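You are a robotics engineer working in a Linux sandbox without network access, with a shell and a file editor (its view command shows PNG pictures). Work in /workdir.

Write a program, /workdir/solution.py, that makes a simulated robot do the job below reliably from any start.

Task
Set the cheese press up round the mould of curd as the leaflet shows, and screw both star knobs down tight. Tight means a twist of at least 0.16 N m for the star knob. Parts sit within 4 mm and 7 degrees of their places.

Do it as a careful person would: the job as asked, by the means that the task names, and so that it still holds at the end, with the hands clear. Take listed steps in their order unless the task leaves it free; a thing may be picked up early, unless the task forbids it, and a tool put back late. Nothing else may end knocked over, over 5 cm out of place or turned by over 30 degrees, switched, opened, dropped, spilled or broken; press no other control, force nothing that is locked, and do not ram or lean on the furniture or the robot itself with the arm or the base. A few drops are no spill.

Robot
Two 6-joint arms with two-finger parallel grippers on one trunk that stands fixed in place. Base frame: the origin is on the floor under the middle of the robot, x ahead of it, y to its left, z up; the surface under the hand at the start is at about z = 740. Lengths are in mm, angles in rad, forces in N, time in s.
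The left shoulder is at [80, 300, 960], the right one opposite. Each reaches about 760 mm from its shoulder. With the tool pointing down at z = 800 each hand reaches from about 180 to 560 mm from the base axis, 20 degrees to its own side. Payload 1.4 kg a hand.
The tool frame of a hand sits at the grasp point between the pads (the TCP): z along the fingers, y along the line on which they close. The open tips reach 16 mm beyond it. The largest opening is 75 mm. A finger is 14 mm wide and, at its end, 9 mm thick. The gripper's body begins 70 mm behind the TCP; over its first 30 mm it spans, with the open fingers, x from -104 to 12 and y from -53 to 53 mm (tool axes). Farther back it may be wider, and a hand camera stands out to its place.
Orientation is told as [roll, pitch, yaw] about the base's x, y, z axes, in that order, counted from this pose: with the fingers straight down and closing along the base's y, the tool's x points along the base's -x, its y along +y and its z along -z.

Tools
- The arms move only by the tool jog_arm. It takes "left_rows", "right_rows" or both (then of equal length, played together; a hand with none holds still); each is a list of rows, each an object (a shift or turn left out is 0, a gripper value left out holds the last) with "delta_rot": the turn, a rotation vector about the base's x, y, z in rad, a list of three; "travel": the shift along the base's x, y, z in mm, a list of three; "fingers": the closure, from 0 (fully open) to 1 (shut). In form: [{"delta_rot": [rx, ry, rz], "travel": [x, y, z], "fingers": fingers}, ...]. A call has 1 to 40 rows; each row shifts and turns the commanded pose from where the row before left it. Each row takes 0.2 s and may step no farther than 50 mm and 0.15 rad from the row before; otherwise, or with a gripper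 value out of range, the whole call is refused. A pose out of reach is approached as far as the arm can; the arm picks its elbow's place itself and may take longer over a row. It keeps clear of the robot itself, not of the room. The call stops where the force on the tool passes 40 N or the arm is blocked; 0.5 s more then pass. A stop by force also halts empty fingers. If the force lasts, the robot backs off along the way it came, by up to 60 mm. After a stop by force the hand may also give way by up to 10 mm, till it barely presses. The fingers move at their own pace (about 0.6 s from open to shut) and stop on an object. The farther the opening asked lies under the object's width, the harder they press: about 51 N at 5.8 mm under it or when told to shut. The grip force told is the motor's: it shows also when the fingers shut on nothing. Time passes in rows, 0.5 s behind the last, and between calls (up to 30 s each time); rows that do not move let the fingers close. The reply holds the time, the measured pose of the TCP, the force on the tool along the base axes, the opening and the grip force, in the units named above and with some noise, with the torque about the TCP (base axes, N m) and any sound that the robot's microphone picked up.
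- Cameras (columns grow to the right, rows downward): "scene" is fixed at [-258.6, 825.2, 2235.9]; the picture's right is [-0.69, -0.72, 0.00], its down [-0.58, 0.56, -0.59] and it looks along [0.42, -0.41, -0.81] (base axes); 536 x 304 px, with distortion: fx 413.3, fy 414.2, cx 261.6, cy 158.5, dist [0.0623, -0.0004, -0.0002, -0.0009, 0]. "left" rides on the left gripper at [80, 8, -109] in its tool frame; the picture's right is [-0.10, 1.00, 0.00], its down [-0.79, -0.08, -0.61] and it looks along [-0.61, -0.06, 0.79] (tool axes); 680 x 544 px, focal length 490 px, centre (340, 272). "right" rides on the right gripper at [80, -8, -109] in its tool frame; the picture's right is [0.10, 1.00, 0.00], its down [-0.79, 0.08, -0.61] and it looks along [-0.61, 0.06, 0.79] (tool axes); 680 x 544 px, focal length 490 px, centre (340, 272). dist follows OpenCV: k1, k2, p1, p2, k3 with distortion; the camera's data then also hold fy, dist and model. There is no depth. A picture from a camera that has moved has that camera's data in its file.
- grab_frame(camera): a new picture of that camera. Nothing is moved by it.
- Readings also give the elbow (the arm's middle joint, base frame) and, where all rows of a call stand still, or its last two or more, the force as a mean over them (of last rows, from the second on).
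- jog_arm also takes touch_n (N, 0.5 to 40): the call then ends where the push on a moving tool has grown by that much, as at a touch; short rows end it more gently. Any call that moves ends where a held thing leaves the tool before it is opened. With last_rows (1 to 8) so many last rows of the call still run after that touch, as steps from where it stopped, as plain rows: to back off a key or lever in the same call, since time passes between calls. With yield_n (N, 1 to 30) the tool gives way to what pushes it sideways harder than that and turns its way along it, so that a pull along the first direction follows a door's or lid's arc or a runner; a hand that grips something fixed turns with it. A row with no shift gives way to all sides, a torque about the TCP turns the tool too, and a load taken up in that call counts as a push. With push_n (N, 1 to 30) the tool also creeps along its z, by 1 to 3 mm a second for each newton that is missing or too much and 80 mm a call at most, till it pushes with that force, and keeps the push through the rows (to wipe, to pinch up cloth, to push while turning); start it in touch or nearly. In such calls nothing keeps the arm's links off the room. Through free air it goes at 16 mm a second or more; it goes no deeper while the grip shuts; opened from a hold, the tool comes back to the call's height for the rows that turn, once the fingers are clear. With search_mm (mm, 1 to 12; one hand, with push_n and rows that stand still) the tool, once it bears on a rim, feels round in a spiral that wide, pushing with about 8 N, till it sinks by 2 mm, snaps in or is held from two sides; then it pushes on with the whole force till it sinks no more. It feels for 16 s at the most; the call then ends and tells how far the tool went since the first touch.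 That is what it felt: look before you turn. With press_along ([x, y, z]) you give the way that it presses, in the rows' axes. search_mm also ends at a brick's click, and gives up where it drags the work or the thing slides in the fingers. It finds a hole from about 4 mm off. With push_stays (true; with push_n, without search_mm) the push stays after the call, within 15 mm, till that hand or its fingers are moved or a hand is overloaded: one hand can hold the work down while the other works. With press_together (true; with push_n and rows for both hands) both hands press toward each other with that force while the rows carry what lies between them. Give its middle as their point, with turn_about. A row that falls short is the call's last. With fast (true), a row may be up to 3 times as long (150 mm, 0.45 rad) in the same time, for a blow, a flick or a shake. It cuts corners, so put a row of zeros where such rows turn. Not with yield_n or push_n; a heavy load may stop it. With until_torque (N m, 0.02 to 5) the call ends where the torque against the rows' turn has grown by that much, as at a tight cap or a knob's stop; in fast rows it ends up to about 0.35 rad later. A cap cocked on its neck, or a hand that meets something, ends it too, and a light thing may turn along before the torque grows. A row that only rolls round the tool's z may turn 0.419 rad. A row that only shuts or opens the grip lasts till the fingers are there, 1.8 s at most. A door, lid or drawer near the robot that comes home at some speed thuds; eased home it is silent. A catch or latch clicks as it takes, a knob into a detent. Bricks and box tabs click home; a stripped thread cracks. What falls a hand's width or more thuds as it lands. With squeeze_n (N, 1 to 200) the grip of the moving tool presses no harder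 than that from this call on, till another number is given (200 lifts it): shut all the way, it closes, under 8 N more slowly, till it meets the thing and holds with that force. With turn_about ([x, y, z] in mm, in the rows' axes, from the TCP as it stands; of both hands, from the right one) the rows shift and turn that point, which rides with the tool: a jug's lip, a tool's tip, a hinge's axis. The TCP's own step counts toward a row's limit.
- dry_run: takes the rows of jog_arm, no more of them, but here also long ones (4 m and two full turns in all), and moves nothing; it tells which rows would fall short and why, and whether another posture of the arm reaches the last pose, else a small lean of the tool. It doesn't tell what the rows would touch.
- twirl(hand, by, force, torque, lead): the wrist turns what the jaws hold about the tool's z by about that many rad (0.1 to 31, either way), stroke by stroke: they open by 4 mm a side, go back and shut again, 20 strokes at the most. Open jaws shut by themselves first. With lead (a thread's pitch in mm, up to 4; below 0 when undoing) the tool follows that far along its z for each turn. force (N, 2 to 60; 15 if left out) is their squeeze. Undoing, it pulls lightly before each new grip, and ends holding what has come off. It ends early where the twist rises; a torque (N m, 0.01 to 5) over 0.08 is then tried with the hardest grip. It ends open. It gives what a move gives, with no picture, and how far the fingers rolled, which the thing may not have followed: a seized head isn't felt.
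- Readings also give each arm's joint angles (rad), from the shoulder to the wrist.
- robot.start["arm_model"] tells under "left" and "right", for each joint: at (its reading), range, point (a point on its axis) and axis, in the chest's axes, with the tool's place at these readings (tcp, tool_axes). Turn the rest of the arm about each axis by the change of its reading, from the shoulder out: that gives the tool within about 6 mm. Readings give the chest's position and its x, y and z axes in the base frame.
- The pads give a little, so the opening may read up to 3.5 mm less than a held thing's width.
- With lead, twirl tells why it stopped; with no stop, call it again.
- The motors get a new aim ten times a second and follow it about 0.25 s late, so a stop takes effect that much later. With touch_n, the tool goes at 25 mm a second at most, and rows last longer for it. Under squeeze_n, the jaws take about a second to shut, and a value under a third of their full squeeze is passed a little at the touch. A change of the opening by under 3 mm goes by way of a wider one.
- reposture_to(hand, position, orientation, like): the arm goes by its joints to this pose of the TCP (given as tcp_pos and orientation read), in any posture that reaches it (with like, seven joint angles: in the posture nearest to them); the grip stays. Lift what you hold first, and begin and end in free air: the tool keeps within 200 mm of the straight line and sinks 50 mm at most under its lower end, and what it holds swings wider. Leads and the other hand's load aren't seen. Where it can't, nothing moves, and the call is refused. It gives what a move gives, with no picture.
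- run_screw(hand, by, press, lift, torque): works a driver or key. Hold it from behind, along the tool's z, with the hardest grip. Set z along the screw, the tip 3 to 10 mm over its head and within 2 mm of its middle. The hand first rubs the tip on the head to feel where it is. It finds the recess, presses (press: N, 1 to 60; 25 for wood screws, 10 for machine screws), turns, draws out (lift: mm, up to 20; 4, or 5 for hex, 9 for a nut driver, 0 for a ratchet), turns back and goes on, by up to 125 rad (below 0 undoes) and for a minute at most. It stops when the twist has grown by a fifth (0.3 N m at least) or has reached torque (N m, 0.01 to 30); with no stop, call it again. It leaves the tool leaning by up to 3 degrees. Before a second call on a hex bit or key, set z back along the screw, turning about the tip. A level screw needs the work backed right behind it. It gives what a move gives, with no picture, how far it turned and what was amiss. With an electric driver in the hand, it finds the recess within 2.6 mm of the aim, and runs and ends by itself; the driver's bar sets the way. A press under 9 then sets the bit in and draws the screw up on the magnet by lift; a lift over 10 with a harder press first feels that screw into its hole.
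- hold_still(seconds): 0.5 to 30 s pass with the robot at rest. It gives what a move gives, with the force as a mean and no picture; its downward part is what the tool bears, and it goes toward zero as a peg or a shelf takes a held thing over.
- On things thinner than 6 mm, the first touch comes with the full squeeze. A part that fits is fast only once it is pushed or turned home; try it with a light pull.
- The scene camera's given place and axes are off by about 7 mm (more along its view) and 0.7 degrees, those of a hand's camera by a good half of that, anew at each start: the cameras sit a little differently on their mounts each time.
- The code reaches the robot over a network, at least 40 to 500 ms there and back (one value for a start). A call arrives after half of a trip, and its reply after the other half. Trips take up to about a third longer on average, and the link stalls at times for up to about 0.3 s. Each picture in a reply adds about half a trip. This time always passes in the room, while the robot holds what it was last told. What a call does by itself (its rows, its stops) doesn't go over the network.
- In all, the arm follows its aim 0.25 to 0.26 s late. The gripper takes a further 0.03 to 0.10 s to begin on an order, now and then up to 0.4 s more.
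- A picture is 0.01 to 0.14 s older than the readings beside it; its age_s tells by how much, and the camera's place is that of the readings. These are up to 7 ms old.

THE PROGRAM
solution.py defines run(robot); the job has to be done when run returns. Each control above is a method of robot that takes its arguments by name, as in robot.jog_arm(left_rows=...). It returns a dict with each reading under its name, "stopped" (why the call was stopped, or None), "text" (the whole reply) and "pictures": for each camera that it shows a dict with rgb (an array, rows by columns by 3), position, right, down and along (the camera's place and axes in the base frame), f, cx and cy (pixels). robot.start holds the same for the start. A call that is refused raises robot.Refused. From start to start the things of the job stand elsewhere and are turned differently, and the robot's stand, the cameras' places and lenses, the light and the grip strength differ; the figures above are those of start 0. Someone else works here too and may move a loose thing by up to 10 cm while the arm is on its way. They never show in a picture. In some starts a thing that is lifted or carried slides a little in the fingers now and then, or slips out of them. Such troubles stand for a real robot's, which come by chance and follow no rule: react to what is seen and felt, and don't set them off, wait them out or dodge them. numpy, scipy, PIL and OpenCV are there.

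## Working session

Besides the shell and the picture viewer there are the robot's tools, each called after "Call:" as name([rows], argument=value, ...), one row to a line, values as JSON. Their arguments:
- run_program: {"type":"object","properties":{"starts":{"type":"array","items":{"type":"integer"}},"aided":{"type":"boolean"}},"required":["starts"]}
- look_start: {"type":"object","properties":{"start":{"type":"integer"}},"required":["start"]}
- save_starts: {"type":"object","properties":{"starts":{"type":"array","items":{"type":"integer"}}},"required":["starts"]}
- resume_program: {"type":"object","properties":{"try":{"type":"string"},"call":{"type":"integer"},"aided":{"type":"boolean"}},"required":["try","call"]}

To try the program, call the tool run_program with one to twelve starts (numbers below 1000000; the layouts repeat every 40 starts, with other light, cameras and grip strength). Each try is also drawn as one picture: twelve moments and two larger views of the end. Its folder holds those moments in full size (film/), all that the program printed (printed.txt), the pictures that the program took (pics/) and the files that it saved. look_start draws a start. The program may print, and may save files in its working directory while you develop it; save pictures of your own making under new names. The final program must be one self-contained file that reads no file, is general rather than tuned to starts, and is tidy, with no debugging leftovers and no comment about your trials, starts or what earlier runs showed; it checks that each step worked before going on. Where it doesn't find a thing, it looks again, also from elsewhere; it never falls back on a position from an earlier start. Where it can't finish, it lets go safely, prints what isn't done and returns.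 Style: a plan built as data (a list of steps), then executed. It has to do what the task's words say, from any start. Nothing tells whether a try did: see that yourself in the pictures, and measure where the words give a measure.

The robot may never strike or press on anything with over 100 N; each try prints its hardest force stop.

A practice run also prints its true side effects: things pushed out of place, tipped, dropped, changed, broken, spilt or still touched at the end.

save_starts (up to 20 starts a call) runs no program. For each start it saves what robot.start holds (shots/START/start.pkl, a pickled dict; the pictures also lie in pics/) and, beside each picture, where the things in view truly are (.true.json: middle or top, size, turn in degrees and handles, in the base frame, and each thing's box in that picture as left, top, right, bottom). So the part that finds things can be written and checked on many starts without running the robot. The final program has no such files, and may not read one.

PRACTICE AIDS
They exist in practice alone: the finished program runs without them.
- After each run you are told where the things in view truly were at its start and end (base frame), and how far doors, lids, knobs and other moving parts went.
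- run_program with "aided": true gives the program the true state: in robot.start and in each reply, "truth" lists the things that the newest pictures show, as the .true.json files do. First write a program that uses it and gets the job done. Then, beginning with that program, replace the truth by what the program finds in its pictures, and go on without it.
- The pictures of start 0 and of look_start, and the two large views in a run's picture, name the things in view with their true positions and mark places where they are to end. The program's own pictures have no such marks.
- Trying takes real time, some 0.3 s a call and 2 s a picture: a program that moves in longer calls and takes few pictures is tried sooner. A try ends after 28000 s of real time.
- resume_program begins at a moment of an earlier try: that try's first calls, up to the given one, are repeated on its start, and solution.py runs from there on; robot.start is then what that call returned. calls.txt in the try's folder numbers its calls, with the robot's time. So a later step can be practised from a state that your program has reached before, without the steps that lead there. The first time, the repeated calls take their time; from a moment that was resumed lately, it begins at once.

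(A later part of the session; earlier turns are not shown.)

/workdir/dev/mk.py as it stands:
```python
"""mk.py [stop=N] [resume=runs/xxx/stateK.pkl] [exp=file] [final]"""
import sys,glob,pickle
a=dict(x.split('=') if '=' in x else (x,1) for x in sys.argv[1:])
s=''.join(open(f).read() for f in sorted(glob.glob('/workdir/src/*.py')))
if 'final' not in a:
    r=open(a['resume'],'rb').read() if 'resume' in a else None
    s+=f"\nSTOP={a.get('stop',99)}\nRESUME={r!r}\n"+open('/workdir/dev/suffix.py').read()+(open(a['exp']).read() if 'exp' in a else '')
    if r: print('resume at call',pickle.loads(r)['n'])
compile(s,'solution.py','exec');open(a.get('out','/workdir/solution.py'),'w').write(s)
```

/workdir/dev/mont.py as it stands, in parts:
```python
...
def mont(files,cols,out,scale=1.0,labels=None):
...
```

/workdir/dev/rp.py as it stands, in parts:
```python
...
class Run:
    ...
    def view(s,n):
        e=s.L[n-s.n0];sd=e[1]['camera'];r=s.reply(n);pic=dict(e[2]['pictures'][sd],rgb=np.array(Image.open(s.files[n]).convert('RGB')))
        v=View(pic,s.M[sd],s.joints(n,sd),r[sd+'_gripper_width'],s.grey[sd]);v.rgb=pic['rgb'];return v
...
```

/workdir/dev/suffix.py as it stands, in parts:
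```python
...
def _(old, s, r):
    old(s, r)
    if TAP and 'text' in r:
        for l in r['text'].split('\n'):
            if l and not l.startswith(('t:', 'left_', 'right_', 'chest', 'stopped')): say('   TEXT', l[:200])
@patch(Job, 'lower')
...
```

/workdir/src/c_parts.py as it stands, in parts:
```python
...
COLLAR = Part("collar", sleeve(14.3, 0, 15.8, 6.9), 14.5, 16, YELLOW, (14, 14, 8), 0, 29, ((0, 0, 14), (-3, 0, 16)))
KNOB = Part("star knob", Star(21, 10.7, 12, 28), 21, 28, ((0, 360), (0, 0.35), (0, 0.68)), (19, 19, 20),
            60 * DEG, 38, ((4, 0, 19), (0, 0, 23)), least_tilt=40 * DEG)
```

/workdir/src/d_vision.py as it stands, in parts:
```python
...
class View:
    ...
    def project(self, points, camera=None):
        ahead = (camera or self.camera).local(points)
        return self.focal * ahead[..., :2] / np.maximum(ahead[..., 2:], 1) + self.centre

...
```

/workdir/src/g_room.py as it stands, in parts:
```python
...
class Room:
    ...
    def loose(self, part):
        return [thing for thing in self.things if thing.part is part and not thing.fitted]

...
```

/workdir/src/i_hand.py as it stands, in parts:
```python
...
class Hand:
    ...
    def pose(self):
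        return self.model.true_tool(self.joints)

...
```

```bash
cd /workdir; cat src/g_room.py src/h_plan.py; cat dev/y7.py dev/rp.py dev/ov.py
```

```text
# ---------------------------------------------------------------- keeping clear of things

def finger_balls():
    """Balls (centre and radius) that fill a finger; y counts from its pad."""
    balls = [(x, y, 16, 0) for x in (-7, 7) for y in (0, 9)] + [(-79, 8, -62, 9), (-94, 8, -66, 9)]
    for z, front, thick in ((11.5, -9, 9), (4, -17, 9), (-4, -24, 9), (-13, -31, 9), (-22, -38, 12), (-32, -46, 16),
                            (-44, -56, 20), (-58, -70, 24)):
        r = thick / 2
        balls += [(x, r, z, r) for x in np.linspace(7 - r, front + r, int((7 - front) / thick + 0.9))]
    return np.array(balls, float)


FINGER_BALLS = finger_balls()
PALM_BALLS = np.array([(x, y, -78, 16) for x in (-4, -25, -46, -67, -88) for y in (-37, -13, 13, 37)]
                      + [(-44, 0, z, 36) for z in (-115, -155)] + [(-75, y, -101, 16) for y in (-20, 0, 20)]
                      + [(x, 0, -120, 14) for x in (5, 28, 52)], float)
# The wrist's motors: outward, across and down from the knuckle
WRIST_BALLS = np.array([(0, 0, 0, 40), (0, 0, -WRIST, 42), (56, 0, 0, 35)]
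                       + [(80, 24 * np.cos(a), 24 * np.sin(a), 12) for a in np.arange(8) * np.pi / 4])


def hand_balls(side, opening):
    fingers = [np.c_[points, FINGER_BALLS[:, 3]] for points in both_fingers(FINGER_BALLS[:, :3], opening)]
    camera = [(85, 8 * SIDES[side] + y, -116, 20) for y in (-8, 8)]
    return np.vstack([*fingers, PALM_BALLS, camera])


def part_balls(part):
    """Balls that fill a part roughly."""
    if part is BAR:
        return np.array([(x, y, 9, 9) for x in np.linspace(-97, 97, 14) for y in (-9, 9)])
    r = min(part.height / 2, 11)
    rim = ring(part.radius - r, 0)[::3, :2] if part.radius > 16 else ring(part.radius - r + 0.1, 0)[::2, :2]
    levels = [r] if part is FOLLOWER else np.linspace(r, part.height - r, int(part.height / 20 + 1))
    return np.array([(*at, z, r) for at in rim for z in levels])


TABLE_TOP = Body(Shape([Box((170, -2000, -40), (2000, 2000, 0))], []), upright(0, 0))
STAND = Body(Shape([Box((-300, -425, 790), (165, 425, 865)), Box((-300, -380, 790), (125, 380, 1500))], []), ORIGIN)
UNSEEN = Body(Shape([Box((180, -900, 0), (900, 900, 215))], []), upright(0, 0))
UNSEEN_PARTS = Body(Shape([Box((180, -900, 0), (900, 900, 80))], []), upright(0, 0))
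# In the press's frame: the wall behind it, and what belongs to the neighbouring jobs on either side.
NEIGHBOURS = Shape([Box((280, -2000, 0), (400, 2000, 900)), Box((-400, 450, 0), (300, 900, 50)),
                    Box((-400, -900, 0), (300, -450, 50)), Box((-300, -900, 0), (300, -720, 200)),
                    Box((0, -900, 0), (200, -450, 300), Pose(np.array([40.0, 0, 0]), turn([0, 27 * DEG, 0])))], [])


@dataclass(eq=False)
class Thing:
    """One of the loose parts, and where it was last seen."""
    part: Part
    pose: Pose
    doubt: float = 1.0
    fitted: bool = False

    @property
    def body(self):
        return Body(self.part.shape, self.pose)

    @property
    def bulk(self):
        return Body(self.part.bulk, self.pose)


class Room:
    def __init__(self):
        self.press, self.fixtures, self.things = None, [STAND, UNSEEN], []
        self.lost = {}  # for each kind of part that was dropped, the spot on the table under which that happened

    def obstacles(self, without=None):
        return self.fixtures + [thing.bulk for thing in self.things if thing is not without]

    def in_sight(self, without=None):
        fixtures = [body for body in self.fixtures if body.shape is PRESS or body.shape is LEAFLET]
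        return fixtures + [thing.body for thing in self.things if thing is not without]

    def loose(self, part):
        return [thing for thing in self.things if thing.part is part and not thing.fitted]

    def assembly(self):
        return [Body(PRESS, self.press)] + [thing.body for thing in self.things if thing.fitted]

    def is_free(self, part, pose):
        """Whether a part could lie there without being inside something larger."""
        larger = [thing for thing in self.things if thing.part.radius >= part.radius]
        gap = gaps(self.fixtures + [thing.bulk for thing in larger], pose.p[None, None] + UP * 3, np.zeros(1))[0]
        return gap > 5 and all(np.linalg.norm(thing.pose.p - pose.p) > 1.5 * part.patch[1] for thing in larger)

    def update(self, view, part):
        """Brings the loose things of one kind up to date with a picture."""
        def doubt_at(pose, others):
            share = share_in_sight(view, Body(part.shape, pose), others)
            distance = np.linalg.norm(pose.p - view.camera.p)
            return distance / 120 / share ** 2 if share > 0.45 and distance < 560 else None

        for thing in self.loose(part):
            others = self.in_sight(thing)
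            doubt = doubt_at(thing.pose, others)
            pose = doubt and match_part(view, part, thing.pose, others, min(4 + 1.5 * thing.doubt, 12))
            if pose and (doubt < 1.3 * thing.doubt or np.linalg.norm(pose.p - thing.pose.p) > 2 * doubt):
                thing.pose, thing.doubt = pose, doubt
            elif doubt and not pose and doubt < 4:
                self.things.remove(thing)
        for spot in colour_spots(view, part, self.in_sight()):
            doubt = self.is_free(part, spot) and doubt_at(spot, self.in_sight())
            pose = doubt and match_part(view, part, spot, self.in_sight())
            if pose and self.is_free(part, pose):
                self.things.append(Thing(part, pose, doubt))


def gaps(bodies, centres, radii):
    """For each set of balls, the least gap to the bodies, up to 30."""
    least, radii = np.full(centres.shape[:2], 30.0), np.broadcast_to(radii, centres.shape[:2])
    squares = dot(centres, centres)[..., 0]
    for body in bodies:
        near = squares - 2 * centres @ body.pose.p + body.pose.p @ body.pose.p < (body.shape.reach + 30 + radii) ** 2
        if near.any():
            least[near] = np.minimum(least[near], body.distance(centres[near]) - radii[near])
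    return least.min(1)


def slack(model, poses):
    """For each tool pose, how far the joints stay from their ends; negative where it is out of reach."""
    q = model.joints(stacked(poses))
    return np.c_[q - JOINT_LOW, JOINT_HIGH - q, q[:, 2] + model.errors[2] - ELBOW_ZERO - 0.2].min(1)


def clearance(model, poses, balls, bodies):
    """For each tool pose, the gap that the arm and the balls riding on the tool leave to the bodies."""
    tools = stacked(poses)
    elbow, wrist, knuckle = forward(model.side, model.joints(tools) + model.errors[:6])[1] + model.shift
    down, across = (knuckle - wrist) / WRIST, unit((knuckle - arm_base(model.side))[:, [1, 0, 2]] * [-1, 1, 0])
    centres = np.hstack([tools.p[:, None] + balls[:, :3] @ tools.R.transpose(0, 2, 1),
                         knuckle[:, None] + WRIST_BALLS[:, :3] @ np.stack([np.cross(down, across), across, down], 1),
                         (0.3 * elbow + 0.7 * wrist)[:, None]])
    return gaps(bodies, centres, np.r_[balls[:, 3], WRIST_BALLS[:, 3], 40])


# ---------------------------------------------------------------- choosing grips and ways

PAD = np.array([-1.0, 0.0, 7.0])  # the middle of the pads' ends, in the tool's frame
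TILTS = np.array([-30, -15, 0, 15, 25, 35, 42, 47, 53, 60, 68, 76]) * DEG
BACK_OFF, HOVER = 50.0, 12.0
KNOB_OPEN, STROKE_GRIP = 56.0, (6, 0, 15)


def wide_open(part):
    return min(part.width + 24, 75)


def just_open(part):
    return part.width + 10


def grip_pose(spot, tilt):
    axes = tool_axes(0, tilt)
    return Pose(np.array(spot) - axes @ PAD, axes)


def spun(pose, angle):
    return Pose(pose.p, pose.R @ yawed(angle))


def spins(part, for_pick):
    """The turns of a part about its own axis that make no difference."""
    if part is BAR or (for_pick and part in (TRAY, KNOB)):
        leeway = (0,) if part is BAR else (-12, 0, 12)
        return [spin + by * DEG for spin in np.arange(0, 6.28, part.period) for by in leeway]
    return np.arange(0, 360, 10) * DEG


def ways_out(tool):
    """The moves that take open fingers off a part: back along them, slantwise, or straight up."""
    return [-tool.R[:, 2] * BACK_OFF, unit(UP - tool.R[:, 2]) * BACK_OFF, UP * BACK_OFF]


@dataclass
class Option:
    """A pose at which a hand can take or leave a part."""
    cost: float
    tool: Pose
    way_out: np.ndarray


def with_load(balls, part, held):
    """The hand's balls and those of a part at its pose in the tool's frame."""
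    load = part_balls(part)
    return np.vstack([balls, np.c_[held.world(load[:, :3]), load[:, 3]]])


def exit_gap(model, tool, balls, obstacles):
    """The gap on the best straight way from a pose into the open."""
    ways = [UP * 180] + [UP * 40 + 150 * way for way in (np.cross(UP, tool.R[:, 1]), -AHEAD)]
    ends = [tool.shifted(way) for way in ways]
    return max((clearance(model, tool.way_to(end, 16, 1), balls, obstacles).min()
                for end, ease in zip(ends, slack(model, ends)) if ease > 0), default=0)


def best_option(model, room, thing, resting, grip, rise, taking):
    """The cheapest way to have a part in this grip at a resting pose and rise above it; None if there is none."""
    part, obstacles, best = thing.part, room.obstacles(thing), None
    balls = hand_balls(model.side, wide_open(part) if taking else just_open(part))
    tools = [spun(resting, spin) @ grip for spin in spins(part, taking)]
    ease = np.minimum(slack(model, tools), slack(model, [tool.shifted(UP * rise) for tool in tools]))
    q = model.joints(stacked(tools))
    strains = 6 * np.maximum(0.25 - ease, 0) + 0.5 * np.abs(q[:, 4] - np.pi / 2) + 0.1 * np.abs(q[:, 5])
    reached = [k for k in np.argsort(strains) if ease[k] > 0]
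    for k, gap in zip(reached, reached and clearance(model, [tools[k] for k in reached], balls, obstacles)):
        tool, own = tools[k], [TABLE_TOP, Body(part.shape, resting if taking else tools[k] @ grip.inverse())]
        if gap < 3 or (best and best.cost <= strains[k] + 0.2 * max(14 - gap, 0)):
            continue
        gap = min(gap, *clearance(model, [tool.shifted(UP * rise * share) for share in (0.5, 1)], balls, obstacles))
        if gap > 3 and not taking:
            loaded = with_load(balls, part, grip.inverse())
            gap = min(gap, exit_gap(model, tool.shifted(UP * rise), loaded, obstacles))
        for rank, way in enumerate(ways_out(tool) if gap > 3 else []):
            poses = [tool.shifted(way * share) for share in (0, 0.33, 0.66, 1)]
            if slack(model, poses).min() > 0 and clearance(model, poses, balls, own).min() > 0.5:
                least = min(gap, clearance(model, poses[1:], balls, obstacles).min())
                cost = strains[k] + 0.2 * rank + 0.2 * max(14 - least, 0)
                if least > 3 and (not best or cost < best.cost):
                    best = Option(cost, tool, way)
    return best


@dataclass
class Carry:
    """One hand takes a part in one grip and leaves it somewhere else."""
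    cost: float
    side: str
    grip: Pose
    take: Option
    leave: Option


class Stop:
    """A pose at which a part rests; works out on demand how each grip can take or leave it there."""

    def __init__(self, models, room, thing, resting, rise, least_tilt=-np.inf):
        self.least_tilt = least_tilt
        self.option = lru_cache(None)(lambda side, spot, tilt, taking: best_option(
            models[side], room, thing, resting, grip_pose(spot, tilt), rise, taking))


def best_carry(part, source, goal):
    grips = [(0.6 * abs(tilt - 20 * DEG) + 0.4 * rank, spot, tilt)
             for (rank, spot), tilt in product(enumerate(part.grips), TILTS)]
    best = None
    for (cost, spot, tilt), side in product(sorted(grips), SIDES):
        take = (not best or cost < best.cost) and source.option(side, spot, tilt, True)
        leave = take and tilt >= goal.least_tilt and goal.option(side, spot, tilt, False)
        if leave and (not best or cost + take.cost + leave.cost < best.cost):
            best = Carry(cost + take.cost + leave.cost, side, grip_pose(spot, tilt), take, leave)
    return best


def free_spots(room, thing, goal):
    """Resting poses where a part can be set down between two grips, the handiest first."""
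    if thing.part is BAR:
        return [upright(*goal.p, yaw) for yaw in np.arange(-45, 46, 15) * DEG]
    places = room.press.world(list(product(np.arange(-160, 121, 20), np.arange(-360, 361, 20), [0])))
    gap = gaps(room.obstacles(thing), places[:, None] + UP * 12, np.array([thing.part.radius + 25]))
    score = np.linalg.norm(places - (thing.pose.p + [400, 0, TABLE]) / 2, axis=1) - 5 * gap + np.where(gap < 0, np.inf, 0)
    spots = []
    while len(spots) < 10 and np.isfinite(score.min()):
        spots.append(upright(*places[score.argmin()]))
        score[np.linalg.norm(places - spots[-1].p, axis=1) < 60] = np.inf
    return spots


def plan_carry(models, room, thing, goal, rise):
    """The next carry that brings a part toward its goal, and where it ends; both None if there is no way."""
    source, end = Stop(models, room, thing, thing.pose, 25), Stop(models, room, thing, goal, rise, thing.part.least_tilt)
    direct = best_carry(thing.part, source, end)
    cost, best = (direct.cost, (direct, goal)) if direct else (np.inf, (None, None))
    for spot in free_spots(room, thing, goal):
        if cost < 4:
            break
        between = Stop(models, room, thing, spot, 20)
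        first = best_carry(thing.part, source, between)
        second = first and best_carry(thing.part, between, end)
        if second and max(first.cost, second.cost) + 1.5 < cost:
            cost, best = max(first.cost, second.cost) + 1.5, (first, spot)
    return best


def turning_room(model, obstacles, place, grip):
    """The longest run of headings, clockwise, at which a hand can hold a knob at the top of its rod."""
    yaws = np.arange(120, -121, -7.5) * DEG
    tools = [upright(*place + UP * lift, yaw) @ grip for yaw in yaws for lift in (20, 0, -12)]
    fits = (slack(model, tools) > 0.04) & (clearance(model, tools, hand_balls(model.side, KNOB_OPEN), obstacles) > 6)
    best, run = [], []
    for yaw, fit_here in zip(yaws, fits.reshape(-1, 3).all(1)):
        run = run + [yaw] if fit_here else []
        best = max(best, run, key=len)
    return best


def plan_strokes(models, room, knob):
    """The side, grip and headings for the longest strokes that turn a knob by a whole number of lobes."""
    obstacles, plans = room.obstacles(knob), []
    for side, tilt in product(SIDES, np.array([47, 53, 42, 60, 35, 68]) * DEG):
        grip = grip_pose(STROKE_GRIP, tilt)
        yaws = turning_room(models[side], obstacles, knob.pose.p, grip)
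        count = max(count for count in (0, 9, 17) if count <= len(yaws))
        plans.append((count, side, grip, yaws[(len(yaws) - count) // 2:][:count]))
    return max(plans, key=lambda plan: plan[0])[1:]


def corners_round(model, end):
    """Poses above and behind one end of a way, turned as it is or facing away from the shoulder."""
    inward = unit((arm_base(model.side) - end.p) * [1, 1, 0])
    backs = [0 * UP] + [way * far for way in (np.cross(UP, end.R[:, 1]), -AHEAD) for far in (75, 150)]
    facing = wrap(heading(-inward) - heading(end.R[:, 1]) + np.pi / 2)
    places = [end.shifted(UP * up + back) for up in (0, 40, 110, 180) for back in backs]
    return places[1:] + [place.swung(facing, place.p) for place in places]


def corners_between(start, goal, count):
    """Poses strewn round the way between two poses, leaning as these do."""
    chance, between = np.random.default_rng(count), start.way_to(goal, 10, 0.06)
    low, high = np.minimum(start.p, goal.p) - [220, 100, 0], np.maximum(start.p, goal.p) + [30, 100, 240]
    return [Pose(chance.uniform(low, high), yawed(chance.uniform(-0.8, 0.8)) @ between[k].R)
            for k in chance.integers(len(between), size=count)]


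def shortest_way(nodes, passable):
    """The nodes on a short way from the first to the second; steps are only tested when a way needs them."""
    places, axes = np.array([node.p for node in nodes]), np.array([node.R.ravel() for node in nodes])
    angles = np.arccos(np.clip((axes @ axes.T - 1) / 2, -1, 1))
    length, passed = 25 + np.linalg.norm(places[:, None] - places, axis=2) + 80 * angles, set()
    for _ in range(600):
        total, before = dijkstra(length.T, indices=1, return_predecessors=True)
        if not np.isfinite(total[0]):
            break
        way = [0]
        while way[-1] != 1:
            way.append(before[way[-1]])
        for a, b in zip(way, way[1:]):
            poses = [] if (a, b) in passed else nodes[a].way_to(nodes[b], 10, 0.06)
            if poses and not (passable(poses[len(poses) // 8::len(poses) // 4 + 1]).all() and passable(poses).all()):
                length[a, b] = length[b, a] = np.inf
                length[[a, b]] += 8
                break
            passed.add((a, b))
        else:
            return [nodes[k] for k in way[1:]]
    return None


def route(model, start, goal, balls, bodies):
    """Corners of a way between two tool poses that keeps the balls clear of the bodies; None if there is none."""
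    end_gaps = np.minimum(clearance(model, [start, goal], balls, bodies) - 1.5, 16)
    least_slack = min(0, *slack(model, [start, goal])) - 0.02

    def passable(poses):
        from_ends = np.linalg.norm(stacked(poses).p[:, None] - [start.p, goal.p], axis=2)
        margins = np.minimum((end_gaps + 0.1 * from_ends).min(1), 16)
        return (slack(model, poses) > least_slack) & (clearance(model, poses, balls, bodies) > margins)

    if passable(start.way_to(goal, 10, 0.06)).all():
        return [goal]
    for count in (60, 400):
        corners = corners_round(model, start) + corners_round(model, goal) + corners_between(start, goal, count)
        way = shortest_way([start, goal, *compress(corners, passable(corners))], passable)
        if way:
            return way
    return None


def viewpoints(model, room, point, yaw, tilt, distance, roll, without):
    """Tool poses from which the hand's camera sees a point below the fingertips, the nearest to the wish first."""
    balls, found = hand_balls(model.side, 75), []
    gaze = np.array([-np.sin(0.37), 0, np.cos(0.37)])
    for swing, lean_by, farther in product(np.arange(-60, 61, 15), (-30, -20, -10, 0, 10, 20, 30), (0, 40, 90, 150)):
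        axes = tool_axes(yaw + swing * DEG, tilt + lean_by * DEG, roll)
        tool = Pose(point - axes @ (gaze * (distance + farther) + model.mount.p), axes)
        found.append((abs(swing) + 1.5 * abs(lean_by) + 0.3 * farther, tool))
    for _, tool in sorted(found, key=lambda entry: entry[0]):
        eye = (tool @ model.mount).p
        if (slack(model, [tool])[0] > 0.08 and clearance(model, [tool], balls, room.obstacles() + [TABLE_TOP])[0] > 22
                and not any(body.hides(eye, point[None])[0] for body in room.in_sight(without))):
            yield tool
from rp import *
R=Run('013_start17');I=[]
for n in (282,285,290,402,405):
    room=R.room(n);v=R.view(n);v=v if n in(282,402) else v.between_fingers();th=room.loose(KNOB)[0];t0=time.time()
    p=match_part(v,KNOB,th.pose,room.in_sight(th),7);m=fit(v,Body(KNOB.shape,p),[2,2,2,.003,.003,.1],room.in_sight(th));print(n,ps(p),round(m.score,2),time.time()-t0);I.append(draw(v,[Body(KNOB.shape,p)],crop=260))
for n,z in ((308,209),(317,208),(331,206),(352,203),(380,200),(389,200),(456,203)):
    room=R.room(n);v=R.view(n).between_fingers();c=room.press.world([0,88 if n<400 else -88,z])
    m=max((fit(v,Body(KNOB.shape,upright(*c,y*DEG)),[2.5,2.5,3,.03,.03,.1]) for y in(0,15,30,45)),key=lambda m:m.merit);print(n,ps(room.press.inverse()@m.pose),round(m.score,2));I.append(draw(v,[Body(KNOB.shape,m.pose)],crop=260))
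mont(I,6,'dev/m1.png',1,['']*12)
print(R.L[309][2]['text'])
"""offline access to a run: from rp import *; R=Run('008'); R.view(53)"""
from fin import *
from PIL import Image
class Run:
    def __init__(s,d):
        s.d=d if '/' in d else sorted(glob.glob(f'/workdir/runs/{d}*'))[-1];s.L=pickle.load(open(s.d+'/log.pkl','rb'))
        S=[pickle.load(open(f,'rb')) for f in glob.glob(s.d+'/state*.pkl')];g={}
        exec([l for l in open(s.d+'/solution.py') if l.startswith('RESUME=')][0],g);s.n0=0
        if g['RESUME']: S.append(pickle.loads(g['RESUME']));s.n0=S[-1]['n']
        s.S=S=sorted(S,key=lambda x:x['n'])
        own=[i+s.n0 for i,e in enumerate(s.L) if e[0]=='grab_frame'];F=sorted(glob.glob(s.d+'/pics/*.png'),key=lambda f:int(f.split('/')[-1].split('_')[0]))
        s.files=dict(zip(own[::-1],F[::-1]));s.M={};s.grey={}
        if S:
            st=S[0]
            for sd,(q,e,g) in st['hands'].items(): s.M[sd]=ArmModel(sd,q);s.M[sd].set_errors(e);s.grey[sd]=g
            s.press=Pose(*st['press'])
    def room(s,n):
        st=[x for x in s.S if x['n']<=n][-1];r=Room();r.press=s.press
        r.fixtures=[STAND,Body(PRESS,r.press),Body(NEIGHBOURS,r.press),Body(LEAFLET,Pose(*st['leaf']))]
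        r.things=[Thing([p for p in PARTS if p.name==nm][0],Pose(*p),d,f) for nm,p,d,f in st['things']];return r
    def reply(s,n): return next(e[2] for e in s.L[n-s.n0::-1] if 'left_tcp_pos' in e[2])
    def joints(s,n,sd): return joints_for(sd,reading(s.reply(n),sd))
    def view(s,n):
        e=s.L[n-s.n0];sd=e[1]['camera'];r=s.reply(n);pic=dict(e[2]['pictures'][sd],rgb=np.array(Image.open(s.files[n]).convert('RGB')))
        v=View(pic,s.M[sd],s.joints(n,sd),r[sd+'_gripper_width'],s.grey[sd]);v.rgb=pic['rgb'];return v
def ps(p): return f"{p.p.round(1)} y{heading(p.R[:,0])/DEG:.1f} l{lean(p.R)/DEG:.1f}"
import sys,glob;sys.path.insert(0,'/workdir/dev')
from mont import mont
import os,re
d=sys.argv[1];d=d if '/' in d else sorted(glob.glob(f'/workdir/runs/{d}*'))[-1]
lo,hi=(int(sys.argv[3]),int(sys.argv[4])) if len(sys.argv)>4 else (0,9999)
F=[f for f in sorted(glob.glob(d+'/ov/*.png')) if re.search(sys.argv[2],os.path.basename(f)) and lo<=int(os.path.basename(f).split('_')[0])<=hi]
import cv2
I=[cv2.imread(f) for f in F];S=int(sys.argv[5]) if len(sys.argv)>5 else 380
I=[cv2.resize(i,None,fx=S/i.shape[1],fy=S/i.shape[1],interpolation=cv2.INTER_AREA if S<i.shape[1] else cv2.INTER_CUBIC) for i in I]
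mont(I,min(len(I),1560//S),'/workdir/dev/m1.png',1,[os.path.basename(f)[:-4] for f in F]);print(len(F))
```

```bash
cd /workdir; export OMP_NUM_THREADS=1; cat > dev/y8.py <<'E'
from rp import *
I=[]
for run,ns in (('013_start17',(282,402,285,405)),):
    R=Run(run)
    for n in ns:
        room=R.room(n);v=R.view(n)
        for th in room.loose(KNOB):
            g=np.stack(np.meshgrid(np.arange(-30,30,.15),np.arange(-30,30,.15),28.),-1)[:,:,0]+th.pose.p
            px=v.project(g).astype(np.float32)
            im=cv2.remap(v.rgb,px[...,0],px[...,1],cv2.INTER_CUBIC)
            I.append((255*(im[:,:,::-1]/255.)**.5).astype(np.uint8))
mont(I,4,'dev/m1.png',1,['']*12)
E
python dev/y8.py
```

```text
(no output)
```

View /workdir/dev/m1.png

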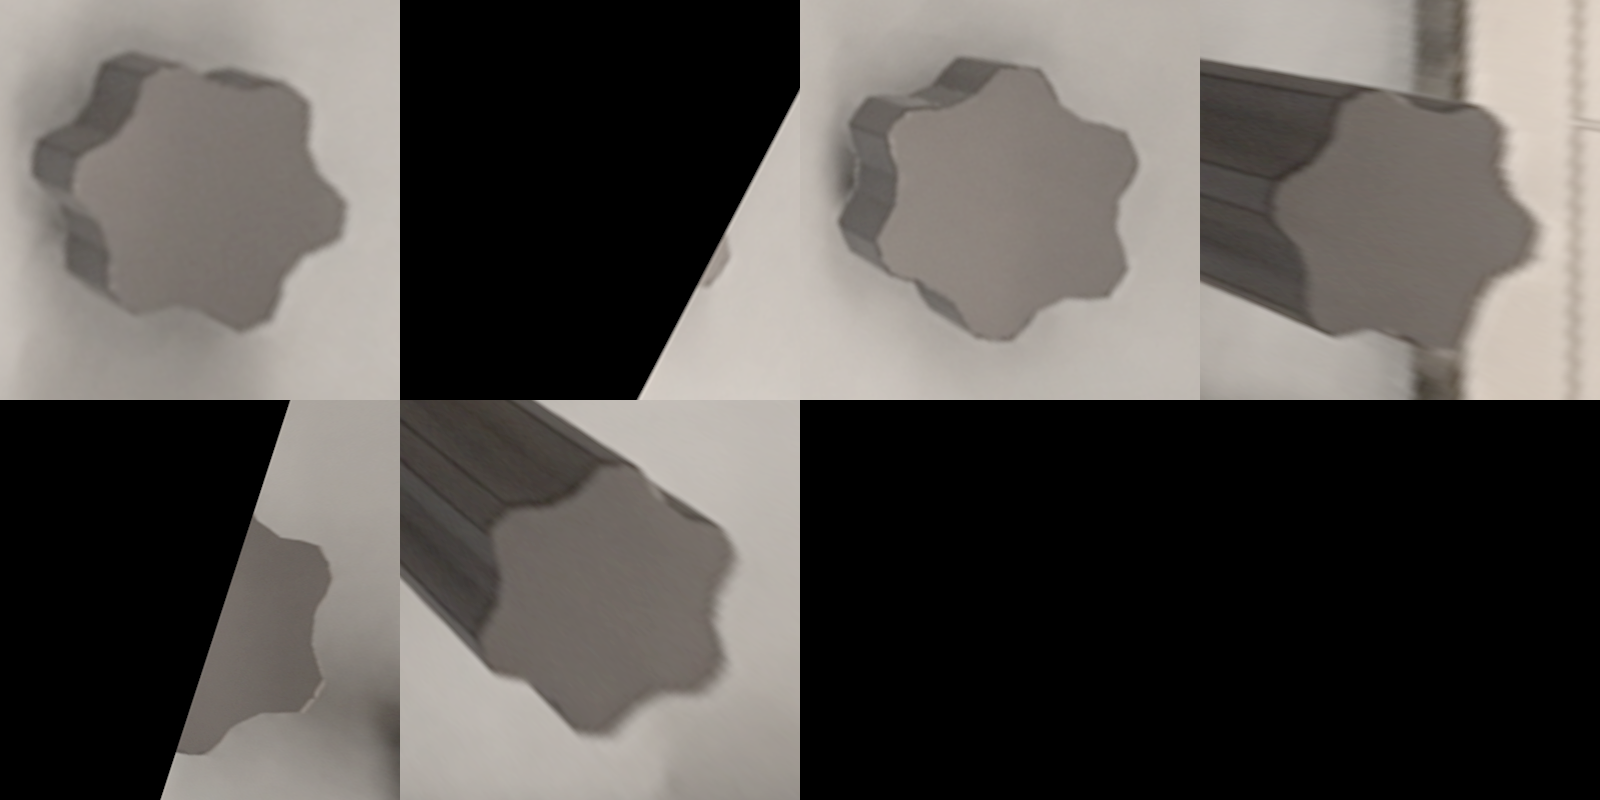

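```bash
cd /workdir; export OMP_NUM_THREADS=1; cat > dev/y9.py <<'E'
from rp import *
import collections,re
R=Run('013_start17');C=collections.Counter()
for e in R.L:
    for l in e[2].get('text','').split('\n'):
        if not l.startswith(('t:','left_','right_','chest')): C[re.sub(r'-?[\d.]+','#',l)[:150]]+=1
for k,v in C.most_common(): print(v,k)
E
python dev/y9.py
```

```text
210 right joints allow a turn about the tool's z of: [#, #]
141 left joints allow a turn about the tool's z of: [#, #]
141 taken
7 stopped in row # (left hand): the force on the tool changed by as much as was asked; the commanded pose now lies on the row's line, as far along as th
6 stopped in row # (right hand): the torque grew by the amount asked; the commanded pose is now the measured one
3 stopped in row # (right hand): the force on the tool changed by as much as was asked; the commanded pose now lies on the row's line, as far along as t
2 left hand out of reach, approached as far as the arm can: row # (row #: the arm would meet the robot's body; short by # mm and # rad)
2 stopped in row # (right hand): the held thing left the tool; the commanded pose is now the measured one
```

```bash
cd /workdir; export OMP_NUM_THREADS=1; sed -i "s/if l and not l.startswith(('t:', 'left_', 'right_', 'chest', 'stopped')): say/if l and 'joints allow' not in l and not l.startswith(('t:', 'left_', 'right_', 'chest', 'stopped')): say/" dev/suffix.py; sed -i 's/Star(21, 10.7, 12, 28)/Star(20.7, 10.7, 12, 28)/' src/c_parts.py; python dev/mk.py; python -c "import solution"
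```

```text
(no output)
```

Call:
run_program(starts=[42,47,71,54,65,61])

```text
start 42: the program ran to its end; ended at 856 s after 375 calls; force stops 0; side effects: none; picture: runs/014_start42/film.png
truly, at the start (base frame, mm): whey tray middle [358.0, 308.0, 751.0], turned 96.0 degrees; curd mould middle [529.0, 262.0, 779.0], turned -34.0 degrees; press follower middle [430.0, 439.0, 763.0], turned 92.0 degrees; pusher block middle [650.0, 395.0, 761.0], turned -94.0 degrees; pressure bar middle [333.0, 113.0, 749.0], turned 76.0 degrees; brass collar middle [468.0, -92.0, 748.0], turned 165.0 degrees; press spring middle [341.0, -100.0, 756.0], turned 157.0 degrees; brass collar middle [438.0, -174.0, 748.0], turned 11.0 degrees; star knob middle [506.0, -273.0, 754.0], turned 19.0 degrees; star knob middle [335.0, -185.0, 754.0], turned -10.0 degrees; cream spout middle [327.0, -470.0, 757.0], turned 100.0 degrees; tap plug middle [393.0, -605.0, 799.0], turned 90.0 degrees; separator leaflet middle [597.0, -580.0, 873.0], turned -90.0 degrees; press leaflet middle [644.0, -55.0, 873.0], turned -90.0 degrees
truly, at the end (base frame, mm): whey tray middle [453.0, 97.0, 773.0], turned 52.0 degrees; curd mould middle [454.0, 96.0, 806.0], turned 22.0 degrees; pusher block middle [455.0, 95.0, 852.0], turned -133.0 degrees; pressure bar middle [453.0, 95.0, 882.0], turned 90.0 degrees; press spring middle [453.0, 6.0, 907.0], turned -72.0 degrees; brass collar middle [453.0, 183.0, 931.0], turned 128.0 degrees; press spring middle [453.0, 183.0, 907.0], turned -167.0 degrees; brass collar middle [452.0, 7.0, 931.0], turned 31.0 degrees; star knob middle [453.0, 183.0, 963.0], turned 39.0 degrees; star knob middle [335.0, -185.0, 754.0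], turned -10.0 degrees; cream spout middle [327.0, -470.0, 757.0], turned 100.0 degrees; skim milk spout middle [163.0, -525.0, 757.0], turned 82.0 degrees; separator leaflet middle [597.0, -580.0, 873.0], turned -90.0 degrees; linen tray middle [288.0, 752.0, 758.0], turned -90.0 degrees
While trying to fit the collar on the left rod: the collar does not sit right.
While trying to fit the star knob on the left rod: the star knob is not where it was.
While trying to fit the star knob on the right rod: the star knob is not where it was.
While trying to fit the star knob on the right rod: the star knob is not where it was.
While trying to fit the star knob on the right rod: the star knob is not where it was.
While trying to fit the star knob on the right rod: the star knob is not where it was.
While trying to fit the star knob on the right rod: the star knob is not where it was.
While trying to fit the star knob on the right rod: the star knob is not where it was.
While trying to fit the star knob on the right rod: the star knob is not where it was.
While trying to fit the star knob on the right rod: the star knob is not where it was.
Giving up: it was not possible to fit the star knob on the right rod. Not done: fit the star knob on the right rod; tighten the knob on the left rod; tighten the knob on the right rod.
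calls 375 cpu 294 troubles 11

start 47: the program ran to its end; ended at 1005 s after 408 calls; force stops 0; side effects: none; picture: runs/014_start47/film.png
truly, at the start (base frame, mm): whey tray middle [443.0, 111.0, 751.0], turned 113.0 degrees; curd mould middle [618.0, 105.0, 779.0], turned 16.0 degrees; press follower middle [504.0, 285.0, 763.0], turned 126.0 degrees; pusher block middle [390.0, 250.0, 761.0], turned 63.0 degrees; pressure bar middle [364.0, -162.0, 749.0], turned -80.0 degrees; press spring middle [504.0, -288.0, 756.0], turned 1.0 degrees; brass collar middle [520.0, -346.0, 748.0], turned -34.0 degrees; press spring middle [452.0, -352.0, 756.0], turned -24.0 degrees; brass collar middle [442.0, -302.0, 748.0], turned -124.0 degrees; star knob middle [453.0, -445.0, 754.0], turned 37.0 degrees; star knob middle [367.0, -351.0, 754.0], turned 39.0 degrees; linen tray middle [338.0, 552.0, 758.0], turned -90.0 degrees; press leaflet middle [694.0, -255.0, 873.0], turned -90.0 degrees; cream spout middle [377.0, -670.0, 757.0], turned 100.0 degrees
truly, at the end (base frame, mm): whey tray middle [503.0, -106.0, 773.0], turned 120.0 degrees; curd mould middle [504.0, -106.0, 806.0], turned -12.0 degrees; press follower middle [505.0, -106.0, 842.0], turned 96.0 degrees; pusher block middle [506.0, -106.0, 852.0], turned 21.0 degrees; pressure bar middle [503.0, -105.0, 882.0], turned -90.0 degrees; press spring middle [504.0, -18.0, 907.0], turned 57.0 degrees; brass collar middle [503.0, -193.0, 931.0], turned -13.0 degrees; press spring middle [504.0, -194.0, 907.0], turned 16.0 degrees; brass collar middle [503.0, -18.0, 931.0], turned -93.0 degrees; star knob middle [503.0, -193.0, 954.0], turned -114.0 degrees; star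 knob middle [503.0, -17.0, 954.0], turned -145.0 degrees; linen tray middle [338.0, 552.0, 758.0], turned -90.0 degrees; cream spout middle [377.0, -670.0, 757.0], turned 100.0 degrees; press leaflet middle [694.0, -255.0, 873.0], turned -90.0 degrees
While trying to fit the star knob on the right rod: the star knob is not where it was.
calls 408 cpu 233 troubles 1

start 71: the program ran to its end; ended at 388 s after 166 calls; force stops 0; side effects: none; picture: runs/014_start71/film.png
truly, at the start (base frame, mm): whey tray middle [465.0, 231.0, 751.0], turned -178.0 degrees; curd mould middle [731.0, 163.0, 779.0], turned -62.0 degrees; press follower middle [701.0, 325.0, 763.0], turned 56.0 degrees; pusher block middle [519.0, 358.0, 761.0], turned -54.0 degrees; pressure bar middle [434.0, 42.0, 749.0], turned -83.0 degrees; press spring middle [475.0, -382.0, 756.0], turned -83.0 degrees; brass collar middle [483.0, -322.0, 748.0], turned 167.0 degrees; press spring middle [403.0, -198.0, 756.0], turned 88.0 degrees; brass collar middle [489.0, -238.0, 748.0], turned -102.0 degrees; star knob middle [564.0, -168.0, 754.0], turned 29.0 degrees; star knob middle [409.0, -302.0, 754.0], turned -98.0 degrees; cream spout middle [427.0, -570.0, 757.0], turned 100.0 degrees; press leaflet middle [730.0, -160.0, 873.0], turned -94.0 degrees; linen tray middle [388.0, 652.0, 758.0], turned -90.0 degrees; skim milk spout middle [263.0, -625.0, 757.0], turned 82.0 degrees; tap plug middle [493.0, -705.0, 799.0], turned 90.0 degrees
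truly, at the end (base frame, mm): whey tray middle [554.0, -5.0, 773.0], turned 104.0 degrees; curd mould middle [556.0, -6.0, 806.0], turned -39.0 degrees; press follower middle [556.0, -7.0, 842.0], turned 6.0 degrees; pusher block middle [519.0, 358.0, 761.0], turned -54.0 degrees; pressure bar middle [434.0, 42.0, 749.0], turned -83.0 degrees; press spring middle [475.0, -382.0, 756.0], turned -83.0 degrees; brass collar middle [483.0, -322.0, 748.0], turned 167.0 degrees; press spring middle [403.0, -198.0, 756.0], turned 88.0 degrees; brass collar middle [489.0, -238.0, 748.0], turned -102.0 degrees; star knob middle [564.0, -168.0, 754.0], turned 29.0 degrees; star knob middle [409.0, -302.0, 754.0], turned -98.0 degrees; cream spout middle [427.0, -570.0, 757.0], turned 100.0 degrees; skim milk spout middle [263.0, -625.0, 757.0], turned 82.0 degrees; linen tray middle [388.0, 652.0, 758.0], turned -90.0 degrees; tap plug middle [493.0, -705.0, 799.0], turned 90.0 degrees; tap block middle [493.0, -705.0, 754.0], turned 90.0 degrees
While trying to fit the mould: the mould is not where it was.
While trying to fit the mould: the mould is not where it was.
While trying to fit the follower: the follower does not sit right.
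While trying to fit the follower: the follower is not where it was.
While trying to fit the follower: the follower is not where it was.
While trying to fit the follower: the follower is not where it was.
While trying to fit the follower: the follower is not where it was.
While trying to fit the follower: the follower is not where it was.
While trying to fit the follower: the follower is not where it was.
While trying to fit the follower: the follower is not where it was.
Giving up: it was not possible to fit the follower. Not done: fit the follower; fit the pusher block; fit the bar; fit the spring on the left rod; fit the spring on the right rod; fit the collar on the left rod; fit the collar on the right rod; fit the star knob on the left rod; fit the star knob on the right rod; tighten the knob on the left rod; tighten the knob on the right rod.
calls 166 cpu 162 troubles 11

start 54: the program ran to its end; ended at 960 s after 407 calls; force stops 0; side effects: none; picture: runs/014_start54/film.png
truly, at the start (base frame, mm): whey tray middle [349.0, 113.0, 751.0], turned -35.0 degrees; curd mould middle [629.0, 234.0, 779.0], turned 99.0 degrees; press follower middle [384.0, 292.0, 763.0], turned -69.0 degrees; pusher block middle [579.0, 68.0, 761.0], turned -54.0 degrees; pressure bar middle [309.0, -99.0, 749.0], turned -90.0 degrees; press spring middle [310.0, -408.0, 756.0], turned 14.0 degrees; brass collar middle [352.0, -298.0, 748.0], turned 82.0 degrees; press spring middle [372.0, -97.0, 756.0], turned -90.0 degrees; brass collar middle [294.0, -337.0, 748.0], turned -71.0 degrees; star knob middle [403.0, -361.0, 754.0], turned -31.0 degrees; star knob middle [477.0, -228.0, 754.0], turned -27.0 degrees; press leaflet middle [644.0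, -205.0, 873.0], turned -90.0 degrees; linen tray middle [288.0, 602.0, 758.0], turned -90.0 degrees; cream spout middle [327.0, -620.0, 757.0], turned 100.0 degrees
truly, at the end (base frame, mm): whey tray middle [453.0, -56.0, 773.0], turned 4.0 degrees; curd mould middle [453.0, -55.0, 806.0], turned 54.0 degrees; pusher block middle [454.0, -55.0, 852.0], turned -43.0 degrees; pressure bar middle [453.0, -55.0, 882.0], turned -90.0 degrees; press spring middle [454.0, -143.0, 907.0], turned 63.0 degrees; brass collar middle [453.0, 32.0, 931.0], turned 109.0 degrees; press spring middle [453.0, 33.0, 907.0], turned -62.0 degrees; brass collar middle [454.0, -144.0, 931.0], turned -2.0 degrees; star knob middle [453.0, -143.0, 954.0], turned -157.0 degrees; star knob middle [453.0, 33.0, 954.0], turned 167.0 degrees; linen tray middle [288.0, 602.0, 758.0], turned -90.0 degrees; cream spout middle [327.0, -620.0, 757.0], turned 100.0 degrees; press leaflet middle [644.0, -205.0, 873.0], turned -90.0 degrees; tap plug middle [393.0, -755.0, 799.0], turned 90.0 degrees
calls 407 cpu 247 troubles 0

start 65: the program ran to its end; ended at 493 s after 205 calls; force stops 0; side effects: none; picture: runs/014_start65/film.png
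truly, at the start (base frame, mm): whey tray middle [384.0, 251.0, 751.0], turned 92.0 degrees; curd mould middle [556.0, 201.0, 779.0], turned 79.0 degrees; press follower middle [555.0, 350.0, 763.0], turned -86.0 degrees; pusher block middle [372.0, 393.0, 761.0], turned 131.0 degrees; pressure bar middle [340.0, -46.0, 749.0], turned -87.0 degrees; press spring middle [463.0, -79.0, 756.0], turned -132.0 degrees; brass collar middle [340.0, -233.0, 748.0], turned 25.0 degrees; press spring middle [415.0, -278.0, 756.0], turned -8.0 degrees; brass collar middle [476.0, -298.0, 748.0], turned -151.0 degrees; star knob middle [402.0, -330.0, 754.0], turned 25.0 degrees; star knob middle [417.0, -217.0, 754.0], turned 33.0 degrees; cream spout middle [327.0, -520.0, 757.0], turned 100.0 degrees; press leaflet middle [636.0, -103.0, 873.0], turned -92.0 degrees; tap plug middle [393.0, -655.0, 799.0], turned 90.0 degrees; tap block middle [393.0, -655.0, 754.0], turned 90.0 degrees; separator leaflet middle [597.0, -630.0, 873.0], turned -90.0 degrees
truly, at the end (base frame, mm): whey tray middle [454.0, 45.0, 773.0], turned 33.0 degrees; curd mould middle [453.0, 47.0, 806.0], turned 23.0 degrees; press follower middle [453.0, 46.0, 842.0], turned -125.0 degrees; pusher block middle [453.0, 47.0, 852.0], turned 82.0 degrees; pressure bar middle [453.0, 45.0, 882.0], turned -90.0 degrees; brass collar middle [340.0, -233.0, 748.0], turned 25.0 degrees; press spring middle [415.0, -278.0, 756.0], turned -8.0 degrees; brass collar middle [476.0, -298.0, 748.0], turned -151.0 degrees; star knob middle [402.0, -330.0, 754.0], turned 25.0 degrees; star knob middle [417.0, -217.0, 754.0], turned 33.0 degrees; cream spout middle [327.0, -520.0, 757.0], turned 100.0 degrees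; tap plug middle [393.0, -655.0, 799.0], turned 90.0 degrees; skim milk spout middle [163.0, -575.0, 757.0], turned 82.0 degrees; tap block middle [393.0, -655.0, 754.0], turned 90.0 degrees; separator leaflet middle [597.0, -630.0, 873.0], turned -90.0 degrees; linen tray middle [288.0, 702.0, 758.0], turned -90.0 degrees
While trying to fit the spring on the left rod: the spring does not sit right.
While trying to fit the spring on the left rod: the spring is not where it was.
While trying to fit the spring on the left rod: the spring is not where it was.
While trying to fit the spring on the left rod: the spring is not where it was.
While trying to fit the spring on the left rod: the spring is not where it was.
While trying to fit the spring on the left rod: the spring is not where it was.
While trying to fit the spring on the left rod: the spring is not where it was.
While trying to fit the spring on the left rod: the spring is not where it was.
Giving up: it was not possible to fit the spring on the left rod. Not done: fit the spring on the left rod; fit the spring on the right rod; fit the collar on the left rod; fit the collar on the right rod; fit the star knob on the left rod; fit the star knob on the right rod; tighten the knob on the left rod; tighten the knob on the right rod.
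calls 205 cpu 215 troubles 9

start 61: the program ran to its end; ended at 342 s after 100 calls; force stops 0; side effects: none; picture: runs/014_start61/film.png
truly, at the start (base frame, mm): whey tray middle [449.0, 145.0, 751.0], turned 85.0 degrees; curd mould middle [701.0, 71.0, 779.0], turned 44.0 degrees; press follower middle [580.0, 276.0, 763.0], turned -83.0 degrees; pusher block middle [592.0, 102.0, 761.0], turned 178.0 degrees; pressure bar middle [416.0, -87.0, 749.0], turned -93.0 degrees; press spring middle [520.0, -353.0, 756.0], turned -51.0 degrees; brass collar middle [398.0, -441.0, 748.0], turned 54.0 degrees; press spring middle [552.0, -444.0, 756.0], turned -141.0 degrees; brass collar middle [433.0, -382.0, 748.0], turned -101.0 degrees; star knob middle [419.0, -253.0, 754.0], turned 137.0 degrees; star knob middle [580.0, -327.0, 754.0], turned 70.0 degrees; skim milk spout middle [263.0, -725.0, 757.0], turned 82.0 degrees; cream spout middle [427.0, -670.0, 757.0], turned 100.0 degrees; linen tray middle [388.0, 552.0, 758.0], turned -90.0 degrees; tap block middle [493.0, -805.0, 754.0], turned 90.0 degrees
truly, at the end (base frame, mm): whey tray middle [449.0, 145.0, 751.0], turned 85.0 degrees; curd mould middle [701.0, 71.0, 779.0], turned 44.0 degrees; press follower middle [580.0, 276.0, 763.0], turned -83.0 degrees; pusher block middle [592.0, 102.0, 761.0], turned 178.0 degrees; pressure bar middle [416.0, -87.0, 749.0], turned -93.0 degrees; press spring middle [520.0, -353.0, 756.0], turned -51.0 degrees; brass collar middle [398.0, -441.0, 748.0], turned 54.0 degrees; press spring middle [552.0, -444.0, 756.0], turned -141.0 degrees; brass collar middle [433.0, -382.0, 748.0], turned -101.0 degrees; star knob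 middle [419.0, -253.0, 754.0], turned 137.0 degrees; star knob middle [580.0, -327.0, 754.0], turned 70.0 degrees; linen tray middle [388.0, 552.0, 758.0], turned -90.0 degrees; cream spout middle [427.0, -670.0, 757.0], turned 100.0 degrees
While trying to fit the whey tray: the whey tray is not where it was.
While trying to fit the whey tray: the whey tray is not where it was.
While trying to fit the whey tray: the whey tray is not where it was.
While trying to fit the whey tray: the whey tray is not where it was.
While trying to fit the whey tray: the whey tray is not where it was.
While trying to fit the whey tray: the whey tray is not where it was.
While trying to fit the whey tray: the whey tray is not where it was.
While trying to fit the whey tray: the whey tray is not where it was.
Giving up: it was not possible to fit the whey tray. Not done: fit the whey tray; fit the mould; fit the follower; fit the pusher block; fit the bar; fit the spring on the left rod; fit the spring on the right rod; fit the collar on the left rod; fit the collar on the right rod; fit the star knob on the left rod; fit the star knob on the right rod; tighten the knob on the left rod; tighten the knob on the right rod.
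calls 100 cpu 178 troubles 9
```

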